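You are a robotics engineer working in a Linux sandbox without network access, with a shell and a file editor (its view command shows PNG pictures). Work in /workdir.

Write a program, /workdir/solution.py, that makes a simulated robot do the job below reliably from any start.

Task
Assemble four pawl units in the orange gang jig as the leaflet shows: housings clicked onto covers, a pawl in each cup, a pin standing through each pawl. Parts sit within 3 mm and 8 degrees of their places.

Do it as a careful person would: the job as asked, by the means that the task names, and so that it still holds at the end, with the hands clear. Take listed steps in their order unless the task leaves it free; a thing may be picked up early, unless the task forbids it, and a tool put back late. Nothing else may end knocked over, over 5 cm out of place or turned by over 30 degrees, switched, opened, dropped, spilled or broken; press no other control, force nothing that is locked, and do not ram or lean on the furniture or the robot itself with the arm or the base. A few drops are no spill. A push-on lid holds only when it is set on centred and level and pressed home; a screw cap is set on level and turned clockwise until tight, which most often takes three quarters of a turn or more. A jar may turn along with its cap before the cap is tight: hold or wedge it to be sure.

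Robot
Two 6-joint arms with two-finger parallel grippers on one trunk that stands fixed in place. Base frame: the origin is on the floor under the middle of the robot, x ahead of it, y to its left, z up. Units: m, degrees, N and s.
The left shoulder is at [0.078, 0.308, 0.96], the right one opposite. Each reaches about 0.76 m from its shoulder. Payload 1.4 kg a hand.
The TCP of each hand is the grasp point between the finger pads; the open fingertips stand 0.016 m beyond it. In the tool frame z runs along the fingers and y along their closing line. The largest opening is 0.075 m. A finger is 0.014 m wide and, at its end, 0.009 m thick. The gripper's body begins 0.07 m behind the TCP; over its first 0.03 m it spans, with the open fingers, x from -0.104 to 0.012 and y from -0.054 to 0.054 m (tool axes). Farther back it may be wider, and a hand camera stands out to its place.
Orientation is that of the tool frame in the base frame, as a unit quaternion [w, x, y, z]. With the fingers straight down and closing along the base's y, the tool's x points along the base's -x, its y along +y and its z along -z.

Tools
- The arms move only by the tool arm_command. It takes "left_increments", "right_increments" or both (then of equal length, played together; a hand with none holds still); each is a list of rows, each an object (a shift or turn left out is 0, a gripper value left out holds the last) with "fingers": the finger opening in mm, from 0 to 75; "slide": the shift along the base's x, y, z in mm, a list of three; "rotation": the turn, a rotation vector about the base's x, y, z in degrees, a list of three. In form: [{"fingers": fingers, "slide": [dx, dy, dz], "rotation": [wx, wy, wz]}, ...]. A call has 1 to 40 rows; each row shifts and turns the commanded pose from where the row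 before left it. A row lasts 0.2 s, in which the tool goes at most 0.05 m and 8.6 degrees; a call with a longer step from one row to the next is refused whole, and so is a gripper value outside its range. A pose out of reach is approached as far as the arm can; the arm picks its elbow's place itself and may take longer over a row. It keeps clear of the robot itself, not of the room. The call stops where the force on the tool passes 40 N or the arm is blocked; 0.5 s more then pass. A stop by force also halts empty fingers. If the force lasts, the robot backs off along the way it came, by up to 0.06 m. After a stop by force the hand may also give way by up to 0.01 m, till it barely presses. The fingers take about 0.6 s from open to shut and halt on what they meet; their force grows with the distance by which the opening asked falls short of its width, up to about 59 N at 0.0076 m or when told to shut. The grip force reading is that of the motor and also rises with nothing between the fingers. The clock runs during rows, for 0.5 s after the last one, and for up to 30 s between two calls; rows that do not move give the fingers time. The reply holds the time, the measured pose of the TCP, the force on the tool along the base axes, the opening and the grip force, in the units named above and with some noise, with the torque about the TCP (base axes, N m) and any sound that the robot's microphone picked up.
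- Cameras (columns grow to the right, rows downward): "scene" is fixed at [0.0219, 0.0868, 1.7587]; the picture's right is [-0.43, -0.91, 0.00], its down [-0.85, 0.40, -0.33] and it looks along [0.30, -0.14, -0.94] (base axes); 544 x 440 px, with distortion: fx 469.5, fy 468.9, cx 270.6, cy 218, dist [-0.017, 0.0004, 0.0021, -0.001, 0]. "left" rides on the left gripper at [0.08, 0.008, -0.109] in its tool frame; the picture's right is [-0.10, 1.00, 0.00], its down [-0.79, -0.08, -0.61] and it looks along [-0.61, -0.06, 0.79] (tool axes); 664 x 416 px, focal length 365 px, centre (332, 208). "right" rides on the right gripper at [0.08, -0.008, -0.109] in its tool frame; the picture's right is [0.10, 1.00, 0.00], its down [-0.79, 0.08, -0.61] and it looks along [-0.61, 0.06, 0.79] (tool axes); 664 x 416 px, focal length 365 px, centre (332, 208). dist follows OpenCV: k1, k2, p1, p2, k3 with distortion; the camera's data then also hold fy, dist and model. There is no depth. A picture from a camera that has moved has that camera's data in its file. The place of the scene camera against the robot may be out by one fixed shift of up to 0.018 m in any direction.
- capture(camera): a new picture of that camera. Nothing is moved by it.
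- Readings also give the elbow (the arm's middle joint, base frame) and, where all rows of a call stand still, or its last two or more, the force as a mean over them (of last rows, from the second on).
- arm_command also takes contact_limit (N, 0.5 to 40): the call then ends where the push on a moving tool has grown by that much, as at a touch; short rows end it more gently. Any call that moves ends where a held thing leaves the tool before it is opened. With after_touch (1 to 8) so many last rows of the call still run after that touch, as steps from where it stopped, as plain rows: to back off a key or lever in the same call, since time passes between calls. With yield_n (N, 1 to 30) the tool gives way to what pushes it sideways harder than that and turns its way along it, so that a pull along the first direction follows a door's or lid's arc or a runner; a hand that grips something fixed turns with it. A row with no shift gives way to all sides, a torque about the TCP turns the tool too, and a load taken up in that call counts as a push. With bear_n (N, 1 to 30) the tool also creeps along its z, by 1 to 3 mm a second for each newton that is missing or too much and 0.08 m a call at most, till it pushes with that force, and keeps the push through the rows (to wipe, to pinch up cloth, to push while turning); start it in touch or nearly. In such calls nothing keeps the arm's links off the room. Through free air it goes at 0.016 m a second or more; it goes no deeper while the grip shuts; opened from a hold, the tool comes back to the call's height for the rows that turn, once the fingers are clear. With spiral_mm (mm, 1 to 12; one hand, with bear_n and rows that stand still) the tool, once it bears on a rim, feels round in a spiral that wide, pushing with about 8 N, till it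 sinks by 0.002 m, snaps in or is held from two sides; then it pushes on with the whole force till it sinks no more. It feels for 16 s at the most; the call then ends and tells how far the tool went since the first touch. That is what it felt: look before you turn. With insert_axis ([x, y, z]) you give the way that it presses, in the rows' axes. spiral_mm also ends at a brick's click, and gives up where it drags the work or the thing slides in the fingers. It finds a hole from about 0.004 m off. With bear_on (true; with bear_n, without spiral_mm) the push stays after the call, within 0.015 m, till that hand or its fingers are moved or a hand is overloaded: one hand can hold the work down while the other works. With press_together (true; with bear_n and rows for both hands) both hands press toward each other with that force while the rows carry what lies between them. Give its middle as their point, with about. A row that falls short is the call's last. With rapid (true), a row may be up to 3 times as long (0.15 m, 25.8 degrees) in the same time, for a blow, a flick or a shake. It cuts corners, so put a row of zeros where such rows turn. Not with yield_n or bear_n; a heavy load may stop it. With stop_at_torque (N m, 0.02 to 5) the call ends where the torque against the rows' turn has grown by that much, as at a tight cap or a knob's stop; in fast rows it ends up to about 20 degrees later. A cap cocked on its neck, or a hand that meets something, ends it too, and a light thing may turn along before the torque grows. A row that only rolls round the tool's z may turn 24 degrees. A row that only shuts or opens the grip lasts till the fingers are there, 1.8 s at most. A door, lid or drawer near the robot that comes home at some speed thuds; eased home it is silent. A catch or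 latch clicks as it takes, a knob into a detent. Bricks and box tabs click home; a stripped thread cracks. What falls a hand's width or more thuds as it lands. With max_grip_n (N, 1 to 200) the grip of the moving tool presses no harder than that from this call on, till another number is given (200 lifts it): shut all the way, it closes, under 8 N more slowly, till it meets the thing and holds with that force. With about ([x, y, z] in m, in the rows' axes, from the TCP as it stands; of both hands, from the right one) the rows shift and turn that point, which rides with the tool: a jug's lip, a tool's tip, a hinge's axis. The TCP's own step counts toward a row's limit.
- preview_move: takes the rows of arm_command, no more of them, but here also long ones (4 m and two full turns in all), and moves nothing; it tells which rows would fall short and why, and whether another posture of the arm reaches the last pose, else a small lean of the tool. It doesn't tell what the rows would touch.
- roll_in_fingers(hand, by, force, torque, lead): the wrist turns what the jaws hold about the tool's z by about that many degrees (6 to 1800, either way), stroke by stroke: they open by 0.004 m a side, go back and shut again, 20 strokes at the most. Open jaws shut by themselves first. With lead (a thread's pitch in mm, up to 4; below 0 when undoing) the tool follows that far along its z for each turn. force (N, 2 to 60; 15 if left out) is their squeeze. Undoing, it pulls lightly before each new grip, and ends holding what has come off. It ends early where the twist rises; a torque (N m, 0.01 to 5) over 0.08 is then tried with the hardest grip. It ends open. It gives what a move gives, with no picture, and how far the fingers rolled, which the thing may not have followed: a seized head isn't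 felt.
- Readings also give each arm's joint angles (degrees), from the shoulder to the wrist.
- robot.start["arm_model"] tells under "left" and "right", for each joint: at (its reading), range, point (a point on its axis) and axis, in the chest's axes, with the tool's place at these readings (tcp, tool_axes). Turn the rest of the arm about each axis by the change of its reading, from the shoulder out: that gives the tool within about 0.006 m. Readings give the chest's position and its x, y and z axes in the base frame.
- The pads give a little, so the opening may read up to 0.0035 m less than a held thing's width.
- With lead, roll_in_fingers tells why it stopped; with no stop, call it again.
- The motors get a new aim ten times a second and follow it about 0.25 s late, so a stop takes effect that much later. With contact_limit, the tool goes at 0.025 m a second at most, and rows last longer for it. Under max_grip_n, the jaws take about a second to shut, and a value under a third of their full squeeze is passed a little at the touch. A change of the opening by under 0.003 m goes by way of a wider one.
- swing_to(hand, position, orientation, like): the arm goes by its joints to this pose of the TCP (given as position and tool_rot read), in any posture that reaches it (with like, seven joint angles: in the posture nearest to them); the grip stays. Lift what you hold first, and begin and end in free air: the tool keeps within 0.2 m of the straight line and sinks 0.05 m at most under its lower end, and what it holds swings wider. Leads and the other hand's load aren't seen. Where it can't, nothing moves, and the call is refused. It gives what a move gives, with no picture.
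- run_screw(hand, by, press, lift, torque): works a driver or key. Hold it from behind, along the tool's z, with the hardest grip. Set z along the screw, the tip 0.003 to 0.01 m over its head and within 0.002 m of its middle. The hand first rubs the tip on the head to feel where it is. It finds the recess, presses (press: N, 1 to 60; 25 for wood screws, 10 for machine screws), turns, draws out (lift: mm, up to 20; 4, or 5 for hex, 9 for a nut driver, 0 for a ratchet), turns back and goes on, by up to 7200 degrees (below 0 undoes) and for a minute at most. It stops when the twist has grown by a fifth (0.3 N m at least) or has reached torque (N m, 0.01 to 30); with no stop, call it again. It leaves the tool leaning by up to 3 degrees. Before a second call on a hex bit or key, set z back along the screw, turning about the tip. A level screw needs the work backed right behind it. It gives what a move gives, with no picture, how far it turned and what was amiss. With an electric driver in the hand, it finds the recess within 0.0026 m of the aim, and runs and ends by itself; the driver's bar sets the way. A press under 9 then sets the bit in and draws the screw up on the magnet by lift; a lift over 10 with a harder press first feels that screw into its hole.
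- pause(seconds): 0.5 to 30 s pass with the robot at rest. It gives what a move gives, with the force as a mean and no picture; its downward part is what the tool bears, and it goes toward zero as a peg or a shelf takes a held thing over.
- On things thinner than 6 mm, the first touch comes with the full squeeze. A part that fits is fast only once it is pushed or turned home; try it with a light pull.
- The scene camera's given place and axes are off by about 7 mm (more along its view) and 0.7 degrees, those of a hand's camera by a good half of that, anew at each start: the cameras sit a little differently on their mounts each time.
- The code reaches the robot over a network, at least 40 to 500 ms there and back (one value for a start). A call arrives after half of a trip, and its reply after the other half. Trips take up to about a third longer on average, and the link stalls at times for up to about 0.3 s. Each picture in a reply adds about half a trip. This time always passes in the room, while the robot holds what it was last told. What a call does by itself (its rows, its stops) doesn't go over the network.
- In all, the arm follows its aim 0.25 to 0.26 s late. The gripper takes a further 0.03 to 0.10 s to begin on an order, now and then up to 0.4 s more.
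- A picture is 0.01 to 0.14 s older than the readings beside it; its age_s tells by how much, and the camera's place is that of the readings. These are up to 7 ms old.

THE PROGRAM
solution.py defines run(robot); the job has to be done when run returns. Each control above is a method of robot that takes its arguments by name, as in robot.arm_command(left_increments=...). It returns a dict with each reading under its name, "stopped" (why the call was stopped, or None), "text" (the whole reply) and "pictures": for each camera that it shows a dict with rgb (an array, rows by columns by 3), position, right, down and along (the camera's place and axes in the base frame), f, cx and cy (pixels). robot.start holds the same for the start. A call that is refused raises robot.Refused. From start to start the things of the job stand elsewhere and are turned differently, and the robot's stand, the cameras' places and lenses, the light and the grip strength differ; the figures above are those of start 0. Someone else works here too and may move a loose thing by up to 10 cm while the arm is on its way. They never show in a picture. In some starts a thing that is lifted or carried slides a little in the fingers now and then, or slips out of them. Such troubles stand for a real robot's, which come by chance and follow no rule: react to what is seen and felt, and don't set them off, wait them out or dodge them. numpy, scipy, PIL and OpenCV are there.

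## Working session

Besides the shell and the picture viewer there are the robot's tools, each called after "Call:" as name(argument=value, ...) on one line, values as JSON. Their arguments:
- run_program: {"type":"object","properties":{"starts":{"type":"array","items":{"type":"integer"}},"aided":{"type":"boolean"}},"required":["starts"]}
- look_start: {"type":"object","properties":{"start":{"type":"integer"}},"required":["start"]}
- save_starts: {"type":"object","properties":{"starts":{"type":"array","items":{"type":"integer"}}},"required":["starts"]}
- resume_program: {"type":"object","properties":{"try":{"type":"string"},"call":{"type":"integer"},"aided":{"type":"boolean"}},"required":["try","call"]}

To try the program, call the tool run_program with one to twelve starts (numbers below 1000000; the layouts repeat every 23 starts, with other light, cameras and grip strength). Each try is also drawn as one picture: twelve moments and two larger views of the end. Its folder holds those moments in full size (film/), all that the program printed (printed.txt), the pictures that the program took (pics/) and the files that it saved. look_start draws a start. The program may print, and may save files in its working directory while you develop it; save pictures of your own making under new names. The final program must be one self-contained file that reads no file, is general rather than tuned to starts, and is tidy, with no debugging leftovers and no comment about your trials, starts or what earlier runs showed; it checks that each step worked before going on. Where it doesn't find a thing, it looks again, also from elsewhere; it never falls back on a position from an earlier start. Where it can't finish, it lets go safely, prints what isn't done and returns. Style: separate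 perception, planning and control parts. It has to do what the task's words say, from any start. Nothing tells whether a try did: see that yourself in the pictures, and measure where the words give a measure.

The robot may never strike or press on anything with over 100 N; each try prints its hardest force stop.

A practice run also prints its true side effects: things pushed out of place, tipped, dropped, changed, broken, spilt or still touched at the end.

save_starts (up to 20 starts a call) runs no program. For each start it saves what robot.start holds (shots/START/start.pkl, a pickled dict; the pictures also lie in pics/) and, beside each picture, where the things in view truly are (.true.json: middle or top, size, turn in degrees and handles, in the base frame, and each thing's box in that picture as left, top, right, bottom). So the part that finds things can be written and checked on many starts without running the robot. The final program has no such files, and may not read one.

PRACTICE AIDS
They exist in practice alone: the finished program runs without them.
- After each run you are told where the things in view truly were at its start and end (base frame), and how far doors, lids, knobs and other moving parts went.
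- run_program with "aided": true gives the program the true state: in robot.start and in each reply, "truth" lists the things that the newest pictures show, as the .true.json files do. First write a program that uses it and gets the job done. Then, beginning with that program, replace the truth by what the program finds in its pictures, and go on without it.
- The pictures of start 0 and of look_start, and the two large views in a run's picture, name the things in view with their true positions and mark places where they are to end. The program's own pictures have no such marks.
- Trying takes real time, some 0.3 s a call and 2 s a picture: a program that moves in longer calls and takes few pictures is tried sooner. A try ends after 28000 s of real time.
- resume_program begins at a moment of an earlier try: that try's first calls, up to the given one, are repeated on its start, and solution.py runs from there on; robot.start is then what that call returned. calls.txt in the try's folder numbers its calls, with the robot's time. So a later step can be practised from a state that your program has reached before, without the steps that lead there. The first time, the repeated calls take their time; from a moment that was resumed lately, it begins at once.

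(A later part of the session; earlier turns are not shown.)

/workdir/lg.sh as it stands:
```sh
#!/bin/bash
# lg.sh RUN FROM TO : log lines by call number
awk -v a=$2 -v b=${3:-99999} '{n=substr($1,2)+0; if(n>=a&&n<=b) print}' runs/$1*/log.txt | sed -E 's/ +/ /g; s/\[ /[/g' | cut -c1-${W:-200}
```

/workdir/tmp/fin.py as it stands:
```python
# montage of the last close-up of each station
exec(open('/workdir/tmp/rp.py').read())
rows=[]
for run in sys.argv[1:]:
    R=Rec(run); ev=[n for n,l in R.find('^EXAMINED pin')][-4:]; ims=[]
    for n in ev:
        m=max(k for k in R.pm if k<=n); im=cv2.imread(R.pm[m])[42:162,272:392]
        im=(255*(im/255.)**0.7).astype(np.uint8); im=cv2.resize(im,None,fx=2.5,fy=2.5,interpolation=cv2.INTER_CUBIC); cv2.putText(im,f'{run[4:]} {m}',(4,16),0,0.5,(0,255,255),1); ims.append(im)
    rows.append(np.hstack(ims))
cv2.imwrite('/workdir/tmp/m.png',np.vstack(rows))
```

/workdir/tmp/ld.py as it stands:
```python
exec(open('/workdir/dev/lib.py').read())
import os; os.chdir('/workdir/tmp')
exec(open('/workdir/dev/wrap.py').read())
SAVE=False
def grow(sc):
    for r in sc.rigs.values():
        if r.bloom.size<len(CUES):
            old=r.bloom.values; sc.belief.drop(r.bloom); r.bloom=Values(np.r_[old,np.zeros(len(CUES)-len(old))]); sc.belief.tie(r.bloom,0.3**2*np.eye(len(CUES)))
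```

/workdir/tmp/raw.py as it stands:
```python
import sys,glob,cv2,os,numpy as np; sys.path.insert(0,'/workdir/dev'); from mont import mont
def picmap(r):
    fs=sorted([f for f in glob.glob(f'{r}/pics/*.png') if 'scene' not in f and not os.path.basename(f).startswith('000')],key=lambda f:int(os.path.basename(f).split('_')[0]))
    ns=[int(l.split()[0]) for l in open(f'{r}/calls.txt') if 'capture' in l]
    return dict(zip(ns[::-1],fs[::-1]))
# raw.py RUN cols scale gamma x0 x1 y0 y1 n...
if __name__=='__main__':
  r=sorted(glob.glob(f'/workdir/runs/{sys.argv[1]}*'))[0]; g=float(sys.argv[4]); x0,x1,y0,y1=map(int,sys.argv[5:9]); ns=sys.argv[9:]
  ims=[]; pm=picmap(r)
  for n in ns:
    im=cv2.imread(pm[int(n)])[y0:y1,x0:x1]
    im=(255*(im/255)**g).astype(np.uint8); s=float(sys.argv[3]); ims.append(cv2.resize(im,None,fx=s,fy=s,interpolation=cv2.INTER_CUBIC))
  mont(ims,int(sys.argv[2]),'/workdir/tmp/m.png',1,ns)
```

View /workdir/tmp/m.png

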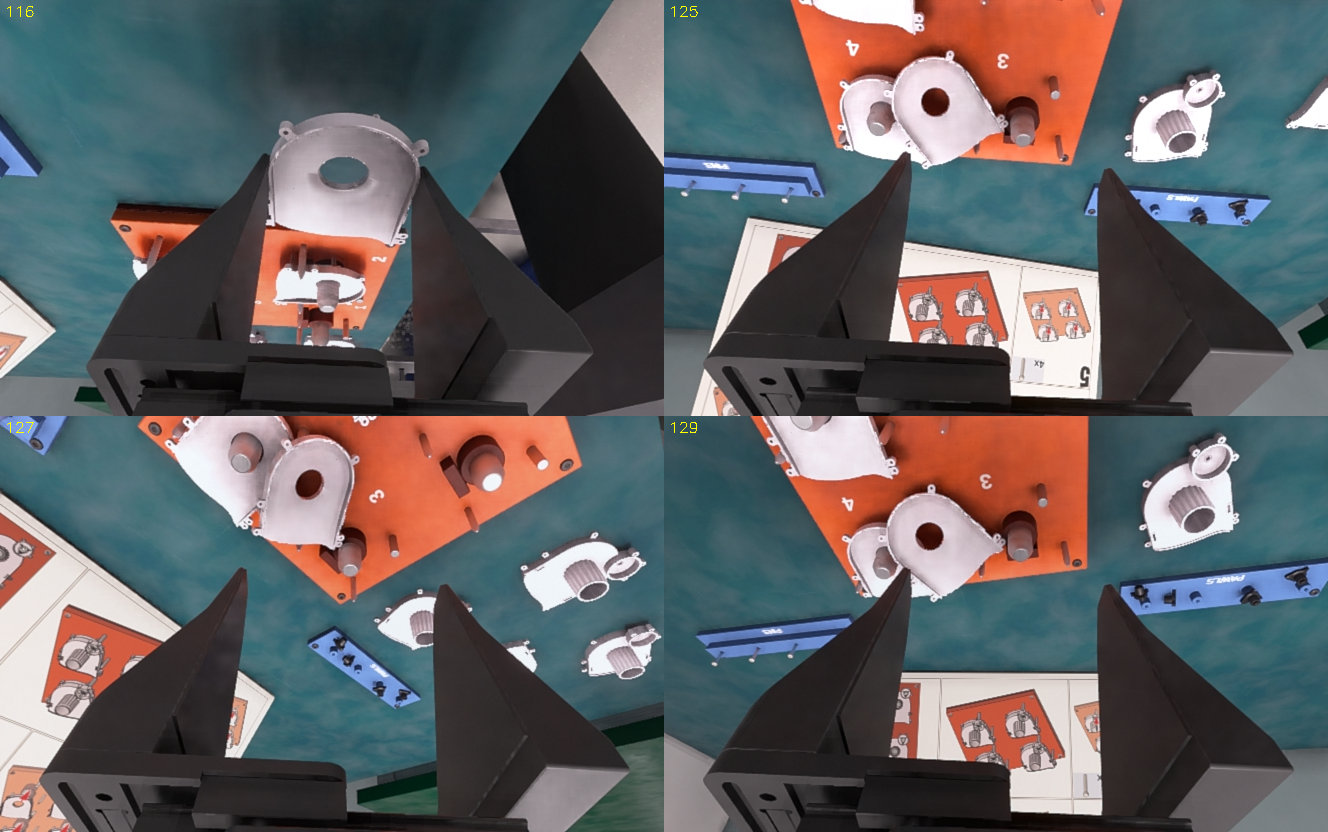

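```bash
cd /workdir && cat tmp/rp.py dev/wrap.py dev/hooks.py; ls runs/041_start115/*.pkl | head -20; cat res.sh
```

```text
exec(open('/workdir/tmp/ld.py').read())
import re
sys.path.insert(0,'/workdir/tmp')
from raw import picmap
class Rec:
    """replays the perception of a recorded run from a checkpoint"""
    def __init__(s,run):
        s.r=sorted(glob.glob(f'/workdir/runs/{run}*'))[0]; s.pm=picmap(s.r); s.raw={}
        f=open(s.r+'/raw.pkl','rb')
        try:
            while 1: d=pickle.load(f); s.raw[d['n']]=d
        except EOFError: pass
        s.lines=[(int(l[1:].split()[0]),l.split('] ',1)[1].strip()) for l in open(s.r+'/log.txt') if re.match(r'\[\d+ \d+s\] ',l)]
        s.w={}
        for n,l in s.lines:
            if l.startswith('fingers'): s.w[n]=float(l.split()[2])
            elif l.startswith('move'): s.w[n]=float(l.split()[-1])
        s.cks=sorted(int(os.path.basename(f)[2:-4]) for f in glob.glob(s.r+'/ck*.pkl'))
    def ck(s,n):
        s.n=max(c for c in s.cks if c<=n); s.J=load(f'{s.r}/ck{s.n}.pkl'); s.sc=s.J.scene; return s.J
    def pic(s,n):
        f=s.pm[n]; d=json.load(open(f.replace('.png','.json'))); d['rgb']=cv2.imread(f)[:,:,::-1].copy()
        return os.path.basename(f).split('_')[1][:-4],d
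    def step(s):
        s.n+=1; n=s.n
        if n in s.pm: return s.sc.observe(*s.pic(n))
        d=s.raw.get(n)
        if d:
            rig=s.sc.rigs[d['side']]; rig.angles=np.delete(d['qa'],2)*DEG; rig.follow(d['read'])
            if n in s.w: rig.open_to(s.w[n])
            if d['fing']: rig.unsettle(0.3)
    def upto(s,n):
        v=None
        while s.n<n: v=s.step() or v
        return v
    def find(s,pat): return [(n,l) for n,l in s.lines if re.search(pat,l)]
def fmt(x): return f"{x[:3,3].round(1)} yaw {yaw_of(x):.1f} tilt {float(tilt_of(x)):.1f}"

# ---- development wrapper ----
import pickle,time,os,traceback,copyreg
np.set_printoptions(precision=2,suppress=True,linewidth=200)
_log=open('log.txt','w')
_N={'calls':0,'pics':0,'t':0.0,'truth':None,'robot':None}
def log(*a): print(f"[{_N['calls']} {_N['t']:.0f}s]",*a,file=_log,flush=True)
class Spy:
    def __init__(s,r): _N['robot']=r; s.start=r.start; s.Refused=r.Refused
    def __getstate__(s): return {}
    def __setstate__(s,d):
        r=_N['robot']
        if r: s.start=r.start; s.Refused=r.Refused
    def __getattr__(s,k):
        if k.startswith('__'): raise AttributeError(k)
        f=getattr(_N['robot'],k)
        def g(**kw):
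            if _N['calls']>_N.get('cap',1e9): raise RuntimeError('call cap')
            r=f(**kw); _N['calls']+=1; _N['t']=r.get('time',_N['t']); _N.setdefault('last',{}).update(r)
            if r.get('truth'): _N['truth']=r['truth']
            if k!='capture':
                t=r['text']
                if r['stopped'] or any(w in t.lower() for w in('click','thud','short','sound','heard','crack')) or 'bear_n' in kw: log('TEXT',r['stopped'],'|',' / '.join(l for l in t.split('\n') if not l.startswith(('left_','right_','chest','time'))))
            return r
        return g
_obs=Scene.observe
def _observe(s,side,pic):
    t=time.process_time(); rig=s.rigs[side]; pre=rig.camera(); v=_obs(s,side,pic); _N['pics']+=1; n=_N['calls']
    log('look',side,f'{time.process_time()-t:.1f}s','shift',np.round(apart(pre,v.pose),2),' '.join(f'{b.kind[:3]}{x[0]:.2f}/{x[1]:.0f}' for b,x in v.scores.items() if x[1]))
    if SAVE:
        os.makedirs('ov',exist_ok=True); cv2.imwrite(f'ov/{n:04d}.jpg',overlay(s,v)[:660],[1,88])
    return v
Scene.observe=_observe
_mv=Arm.move
def _move(s,tool,*a,**k):
    p0=s.rig.tool()[:3,3]; r=_mv(s,tool,*a,**k); T=s.rig.tool()
    log('move',s.side[0],tool[:3,3].round(1),'by',round(float(np.linalg.norm(p0-tool[:3,3])),1),'err',(T-tool)[:3,3],'rot',rotvec(T@inv(tool))/DEG,'F',r[s.side+'_wrist_force'],'w',round(s.rig.width,1))
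    return r
Arm.move=_move
View.__getstate__=lambda s:{**vars(s),'images':{},'rgb':s.rgb.astype(np.uint8)}
View.__setstate__=lambda s,d:vars(s).update({**d,'rgb':d['rgb'].astype(np.float32)})
Body.__getstate__=lambda s:{k:v for k,v in vars(s).items() if k!='shape'}
def _bs(s,d): vars(s).update(d); s.shape=shape_of(d['kind'])
Body.__setstate__=_bs
class _P(pickle.Pickler):
    def persistent_id(s,o):
        if isinstance(o,type) and globals().get(o.__name__) is o and o.__module__==Scene.__module__: return o.__name__
    def reducer_override(s,o):
        if type(o).__module__==Scene.__module__ and not isinstance(o,(type,tuple,BaseException)) and not callable(o):
            return copyreg._reconstructor,(type(o),object,None),o.__getstate__()
        return NotImplemented
class _U(pickle.Unpickler):
    def persistent_load(s,n): return globals()[n]
def dump(o,name):
    with open(name,'wb') as f: _P(f).dump(o)
def load(name):
    o=_U(open(name,'rb')).load(); sc=getattr(o,'scene',None)
    if sc:
        for r in sc.rigs.values(): r.open_to(r.width)
    return o
def show(sc):
    for b in sc.bodies: log(' ',b.kind,b.middle.round(1),'z0',round(b.pose[2,3],2),'yaw',round(np.degrees(np.arctan2(b.pose[1,0],b.pose[0,0])),1),'tilt',round(float(tilt_of(b.pose)),1),b.carrier or '')
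_cmd=Arm.command; _raw=open('raw.pkl','wb')
def _command(s,rows,**o):
    aim=s.aim; r=_cmd(s,rows,**o)
    pickle.dump(dict(n=_N['calls'],t=r['time'],side=s.side,aim=aim,rows=len(rows),fing=[x['fingers'] for x in rows if 'fingers' in x],read=tool_pose(r,s.side),F=r[s.side+'_wrist_force'],T=r[s.side+'_wrist_torque'],qa=r[s.side+'_joint angles'],q=s.rig.joints,qc=s.rig.chain.posture(aim),held=s.rig.held and s.rig.held.kind,terms=s.lag.terms.copy(),tag=_N.get('tag')),_raw); _raw.flush()
    return r
Arm.command=_command
SAVE=True
def tru(name,near):
    c=[t for t in _N['truth'] or [] if name in t['name']]
    if c:
        t=min(c,key=lambda t:np.linalg.norm(np.array(t['centre'])*1000-(0,0,740)-near)); log('   TRUE',t['name'],np.array(t['centre'])*1000-(0,0,740),t['yaw'],t['tilt'],np.array(t['foot_top_z'])*1000-740)
def hook(cls,name,after,before=None):
    f=getattr(cls,name)
    def g(*a,**k):
        b=before(*a,**k) if before else None
        r=f(*a,**k)
        if after: after(b,r,*a,**k)
        return r
    setattr(cls,name,g)
def fmt(x): return f"{x[:3,3].round(1)} yaw {yaw_of(x):.1f} tilt {float(tilt_of(x)):.1f}"
hook(Arm,'creep',lambda b,r,s,tool,pt,*a:log('creep',r,'n',_N['calls']-b[0],'from',b[1].round(1),'to',(apply(s.rig.tool(),pt)-apply(tool,pt)).round(1)),lambda s,tool,pt,*a:(_N['calls'],apply(s.rig.tool(),pt)-apply(tool,pt)))
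def _inh(arm,mv): return (to_twist(inv(mv.grasp.settled)@inv(arm.rig.held.pose)@arm.rig.hand.pose)*[1,1,1,57.3,57.3,57.3]).round(1)
hook(Handler,'grip',lambda b,arm,s,part,mv,*a:log('GRIPPED w',round(arm.rig.width,1),_inh(arm,mv)),
     lambda s,part,mv,*a:log('GRIP',part.kind,fmt(part.pose),mv.side,mv.direct,'w',round(mv.grasp.width),'tip',apply(mv.grasp.settled,FINGERTIP*UP).round(1),'roll',round(apart(mv.grasp.pose,mv.grasp.settled)[1]),'goal',fmt(mv.goal),'lean',round(180-float(tilt_of(part.pose@mv.grasp.pose))),round(180-float(tilt_of(mv.goal@mv.grasp.settled)))))
hook(Handler,'pick',lambda b,arm,s,part,mv,*a:log('PICKED',part.kind,'w',round(arm.rig.width,1),'inhand',_inh(arm,mv)))
hook(Handler,'sink',lambda b,r,s,arm,place,*a:log('DOWN',fmt(inv(place)@load_pose(arm.rig)),'inhand',foot_of(arm.rig).round(1),'w',round(arm.rig.width,1)))
hook(Handler,'shove',None,lambda s,p,st:log('SHOVE',fmt(p.pose),st.side,st.edge,'lean',round(180-float(tilt_of(st.start))),(st.end-st.start)[:3,3]))
hook(Lookout,'lose',None,lambda s,p:log('LOSE',p.kind,p.middle))
hook(Lookout,'search_around',lambda b,r,s,k,pl:log('SEARCHED',k,pl.round(),[fmt(p.pose) for p in s.scene.all(k) if p not in b]),lambda s,k,pl:s.scene.all(k))
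hook(Lookout,'survey',lambda b,r,s:(log('SURVEYED'),show(s.scene)))
def _ex(b,part,s,kind,st,dropped,views):
    v=s.scene.views[-1]; seat=s.seat(kind,st)
    if part: log('EXAMINED',part.kind,fmt(inv(seat)@part.pose),np.round([x.scores.get(part,(0,0)) for x in views][-1],2),'at',seat[:2,3].round(),'hyaw',kind=='pawl' and round(yaw_of(inv(s.scene.one('jig').pose)@s.units[st]['housing'].pose),1),'shank',kind=='pin' and shank_shows(views,seat)); tru(part.kind,part.middle)
    else: log('EXAMINED',kind,'NONE')
    if SAVE: os.makedirs('ov',exist_ok=True); cv2.imwrite(f'ov/{_N["calls"]:04d}.jpg',overlay(s.scene,v)[:660],[1,88])
hook(Job,'find_again',_ex)
hook(Job,'twist',None,lambda s,st:log('TWIST',st))
hook(Job,'advance',None,lambda s,k:dump(s,f'ck{_N["calls"]}.pkl') if k in('pawl','pin') or _N['calls']<60 else 0)
hook(Arm,'fingers',lambda b,r,s,w,**k:log('fingers',round(w,1),round(s.rig.width,1),'jitter',(apply(s.rig.tool(),20*UP)-b).round(1)),lambda s,w,**k:apply(s.rig.tool(),20*UP))
hook(Handler,'press',lambda b,r,s,arm:log('PRESSED',arm.snaps-b),lambda s,arm:arm.snaps)
_ad=Scene.adopt
def _adopt(s,views,guesses,*a):
    r=_ad(s,views,guesses,*a)
    if guesses and guesses[0][0] in('pin','pawl'): log('adopt',guesses[0][0],len(views),len(guesses),r and (fmt(r.pose),np.round(views[-1].scores[r],2)))
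    return r
Scene.adopt=_adopt
hook(Trouble,'__init__',None,lambda s,*a:log('TROUBLE',*a))

hook(Handler,'twist',None,lambda s,p,mv,ang:log('TWISTING',round(ang,1),mv.side,'tip',apply(mv.grasp.settled,FINGERTIP*UP).round(1),'lean',round(180-float(tilt_of(p.pose@mv.grasp.pose)))))
hook(Arm,'carry',lambda b,r,s,a,**k:log('carried',(to_twist(inv(a)@s.rig.tool())*[1,1,1,57.3,57.3,57.3]).round(1)))
def _tipb(s,v): return tip_offset([v]+v.rig.sightings[:4],v.rig.held),foot_of(v.rig)
hook(Scene,'track_tip',lambda b,r,s,v:log('tip',b[0][0].round(1),round(float(b[0][1]),2),'used' if v.rig.held in v.scores else '-',(foot_of(v.rig)-b[1]).round(1),'foot',foot_of(v.rig).round(1),'sd',np.sqrt(np.diag(s.belief.of(v.rig.held))[:3]).round(1)),_tipb)
def _rel(s,sup): return (inv(sup.pose)@s.views[-1].pose@s.views[-1].rig.held.pose)[:3,3].round(1)
hook(Scene,'rest_tip',lambda b,r,s,sup,lv:log('REST',b,'->',_rel(s,sup)),lambda s,sup,lv:_rel(s,sup))
runs/041_start115/ck1053.pkl
runs/041_start115/ck1105.pkl
runs/041_start115/ck1167.pkl
runs/041_start115/ck1251.pkl
runs/041_start115/ck1338.pkl
runs/041_start115/ck30.pkl
runs/041_start115/ck57.pkl
runs/041_start115/raw.pkl
runs/041_start115/state.pkl
#!/bin/bash
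# res.sh RUN CALL [extra]: build a solution that resumes from a checkpoint
r=$(ls -d /workdir/runs/$1*|head -1)
cat > /workdir/tmp/res.py <<F
def run(robot):
    Spy(robot); J=load('$r/ck$2.pkl'); _N['calls']=$2; Lookout.survey=lambda s:0
    try: J.run()
    except Exception: traceback.print_exc()
    show(J.scene)
F
/workdir/mk.sh /workdir/tmp/res.py $3
```

```bash
cd /workdir && for s in 117 119 102 133; do echo == $s; grep EXAMINED runs/041_start$s/log.txt | tail -8 | cut -c1-110; done; W=200 ./lg.sh 041_start119 0 2000 | grep -B7 -A3 "TROUBLE the arm" | cut -c1-200; python3 tmp/fin.py 041_start117 041_start119 041_start102 041_start133
```

```text
== 117
[859 1778s] EXAMINED pin [0.1 0.1 0.3] yaw -0.6 tilt 0.3 [ 0.83 71.71] at [359. -58.] hyaw False shank True
[859 1778s] EXAMINED pawl [-0.1  0.  -0.6] yaw -0.5 tilt 0.3 [  0.9  292.74] at [359. -58.] hyaw -0.3 shank Fa
[867 1807s] EXAMINED pin [-0.1  0.   0.4] yaw -0.3 tilt 0.4 [ 0.73 57.25] at [357.  43.] hyaw False shank True
[867 1807s] EXAMINED pawl [-0.1 -0.1 -0.5] yaw -0.1 tilt 0.2 [  0.87 291.6 ] at [357.  43.] hyaw -0.5 shank Fa
[874 1833s] EXAMINED pin [ 0.  -0.1 -0.5] yaw 0.2 tilt 0.1 [ 0.92 78.  ] at [254. -62.] hyaw False shank True
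[874 1833s] EXAMINED pawl [-0.1  0.1 -0.5] yaw 1.5 tilt 0.8 [  0.85 268.08] at [254. -62.] hyaw 3.3 shank Fals
[880 1855s] EXAMINED pin [-0.1 -0.1  0. ] yaw -0.3 tilt 0.3 [ 0.83 75.16] at [252.  39.] hyaw False shank True
[880 1855s] EXAMINED pawl [-0.1  0.1 -0.3] yaw 0.7 tilt 1.1 [  0.87 260.47] at [252.  39.] hyaw 2.0 shank Fals
== 119
[1036 1687s] EXAMINED pin [-0.1 -0.1  0.3] yaw -0.0 tilt 0.2 [ 0.87 52.1 ] at [421.  76.] hyaw False shank Tru
[1036 1687s] EXAMINED pawl [-0.2 -0.  -0.4] yaw -0.2 tilt 0.6 [  0.89 267.56] at [421.  76.] hyaw -0.4 shank F
[1044 1711s] EXAMINED pin [ 0.1  0.4 -0.2] yaw -0.0 tilt 1.4 [ 0.83 63.49] at [424. 175.] hyaw False shank Tru
[1044 1711s] EXAMINED pawl [ 0.2  0.2 -0.5] yaw 0.1 tilt 0.1 [  0.87 297.81] at [424. 175.] hyaw -0.3 shank Fa
[1050 1732s] EXAMINED pin [-0.   0.2  0.2] yaw 0.7 tilt 0.3 [ 0.82 71.03] at [317.  78.] hyaw False shank True
[1050 1732s] EXAMINED pawl [ 0.1  0.1 -0.5] yaw 0.1 tilt 0.8 [  0.92 275.55] at [317.  78.] hyaw 0.2 shank Fal
[1057 1755s] EXAMINED pin [ 0.6 -0.   0.1] yaw -0.3 tilt 2.0 [ 0.89 62.65] at [320. 179.] hyaw False shank Tru
[1057 1755s] EXAMINED pawl [ 0.5 -0.2 -0.6] yaw 1.9 tilt 0.5 [  0.87 278.57] at [320. 179.] hyaw -0.1 shank Fa
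== 102
[975 1615s] EXAMINED pin [0.  0.1 0.1] yaw -0.0 tilt 0.5 [ 0.79 55.51] at [417. -21.] hyaw False shank True
[975 1615s] EXAMINED pawl [-0.   0.7 -0.5] yaw 0.3 tilt 0.4 [  0.9 283.8] at [417. -21.] hyaw 0.2 shank False
[982 1637s] EXAMINED pin [ 0.6  0.1 -0.2] yaw -0.2 tilt 1.8 [ 0.91 53.67] at [420.  77.] hyaw False shank True
[982 1637s] EXAMINED pawl [ 0.7 -0.  -0.4] yaw -2.9 tilt 0.7 [  0.89 306.31] at [420.  77.] hyaw 2.3 shank Fal
[989 1658s] EXAMINED pin [ 0.   0.1 -0.1] yaw 0.7 tilt 0.7 [ 0.95 54.97] at [313. -20.] hyaw False shank True
[989 1658s] EXAMINED pawl [-0.5  0.1 -0.4] yaw 1.4 tilt 0.2 [  0.88 259.69] at [313. -20.] hyaw 2.0 shank Fals
[996 1680s] EXAMINED pin [0.1 0.1 0.3] yaw 0.0 tilt 0.6 [ 0.93 65.59] at [317.  81.] hyaw False shank True
[996 1680s] EXAMINED pawl [ 0.2 -0.3 -0.4] yaw -0.8 tilt 0.8 [  0.91 278.64] at [317.  81.] hyaw -1.3 shank Fa
== 133
[967 1777s] EXAMINED pin [-0.2  0.   0. ] yaw 0.9 tilt 0.7 [ 0.91 62.8 ] at [404.  95.] hyaw False shank True
[967 1777s] EXAMINED pawl [-0.1  0.  -0.5] yaw -1.2 tilt 0.4 [  0.92 289.13] at [404.  95.] hyaw -1.8 shank Fa
[973 1798s] EXAMINED pin [ 0.3 -0.3 -0.2] yaw -0.0 tilt 2.2 [ 0.86 60.4 ] at [401. 195.] hyaw False shank True
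[973 1798s] EXAMINED pawl [ 0.4 -0.2 -0.6] yaw 4.2 tilt 0.0 [  0.9 288.9] at [401. 195.] hyaw -1.4 shank False
[979 1821s] EXAMINED pin [ 0.   0.2 -0.2] yaw 0.1 tilt 0.6 [ 0.91 64.21] at [299.  92.] hyaw False shank True
[979 1821s] EXAMINED pawl [ 0.   0.  -0.5] yaw -0.6 tilt 0.4 [  0.94 282.7 ] at [299.  92.] hyaw -1.4 shank Fa
[985 1844s] EXAMINED pin [ 0.1 -0.5 -0.1] yaw 0.1 tilt 1.9 [ 0.88 61.06] at [297. 192.] hyaw False shank True
[985 1844s] EXAMINED pawl [ 0.  -0.4 -0.6] yaw 0.2 tilt 0.3 [  0.93 295.13] at [297. 192.] hyaw 0.0 shank Fals
[488 950s] move l [535.1 368.1 36.8] by 19.6 err [-0.24 -0.17 0.35] rot [-0.06 -0.16 -0.03] F [-0.9, 0.0, 1.1] w 15.6
[489 950s] look left 0.5s shift [0.66 0.05] han0.84/736 jig0.52/246 rac0.69/102 str0.93/524 hou0.32/30 paw0.80/120
[490 952s] move l [535.1 368. 27.8] by 9.7 err [-0.62 0.36 0.52] rot [0.06 0.24 -0.19] F [-0.8, -1.3, 0.3] w 15.6
[491 952s] look left 0.5s shift [0.38 0.07] han0.84/736 jig0.52/246 rac0.62/153 str0.89/507 paw0.84/104
[503 963s] creep True n 12 from [-0.5 0.1 3.6] to [-0.3 -0.1 0.2]
[504 963s] look left 0.5s shift [0.57 0.12] han0.84/723 jig0.48/255 rac0.62/150 str0.90/506 paw0.83/80
[505 966s] TEXT stopped in row 5 (left hand): the force on the tool passed its limit at 40 N (the readings are from after the stop); the commanded pose is now the measured one | left joints allow a tu
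[506 968s] TROUBLE the arm was stopped: stopped in row 5 (left hand): the force on the tool passed its limit at 40 N (the readings are from after the stop); the commanded pose is now the measured one
[507 969s] fingers 6.0 6.0 jitter [-0.1 0.1 -0. ]
[508 972s] move l [533.8 366.9 65.6] by 40.0 err [1.15 0.64 -0.17] rot [0.07 -0.02 0.04] F [-1.0, -1.9, -2.1] w 6.0
[508 972s] GRIP pawl [550.9 356. 13.5] yaw -36.5 tilt 89.9 left False w 8 tip [0.2 0. 6.7] roll 0 goal [308.1 332.1 2.4] yaw 0.0 tilt 24.0 lean 50 16
```

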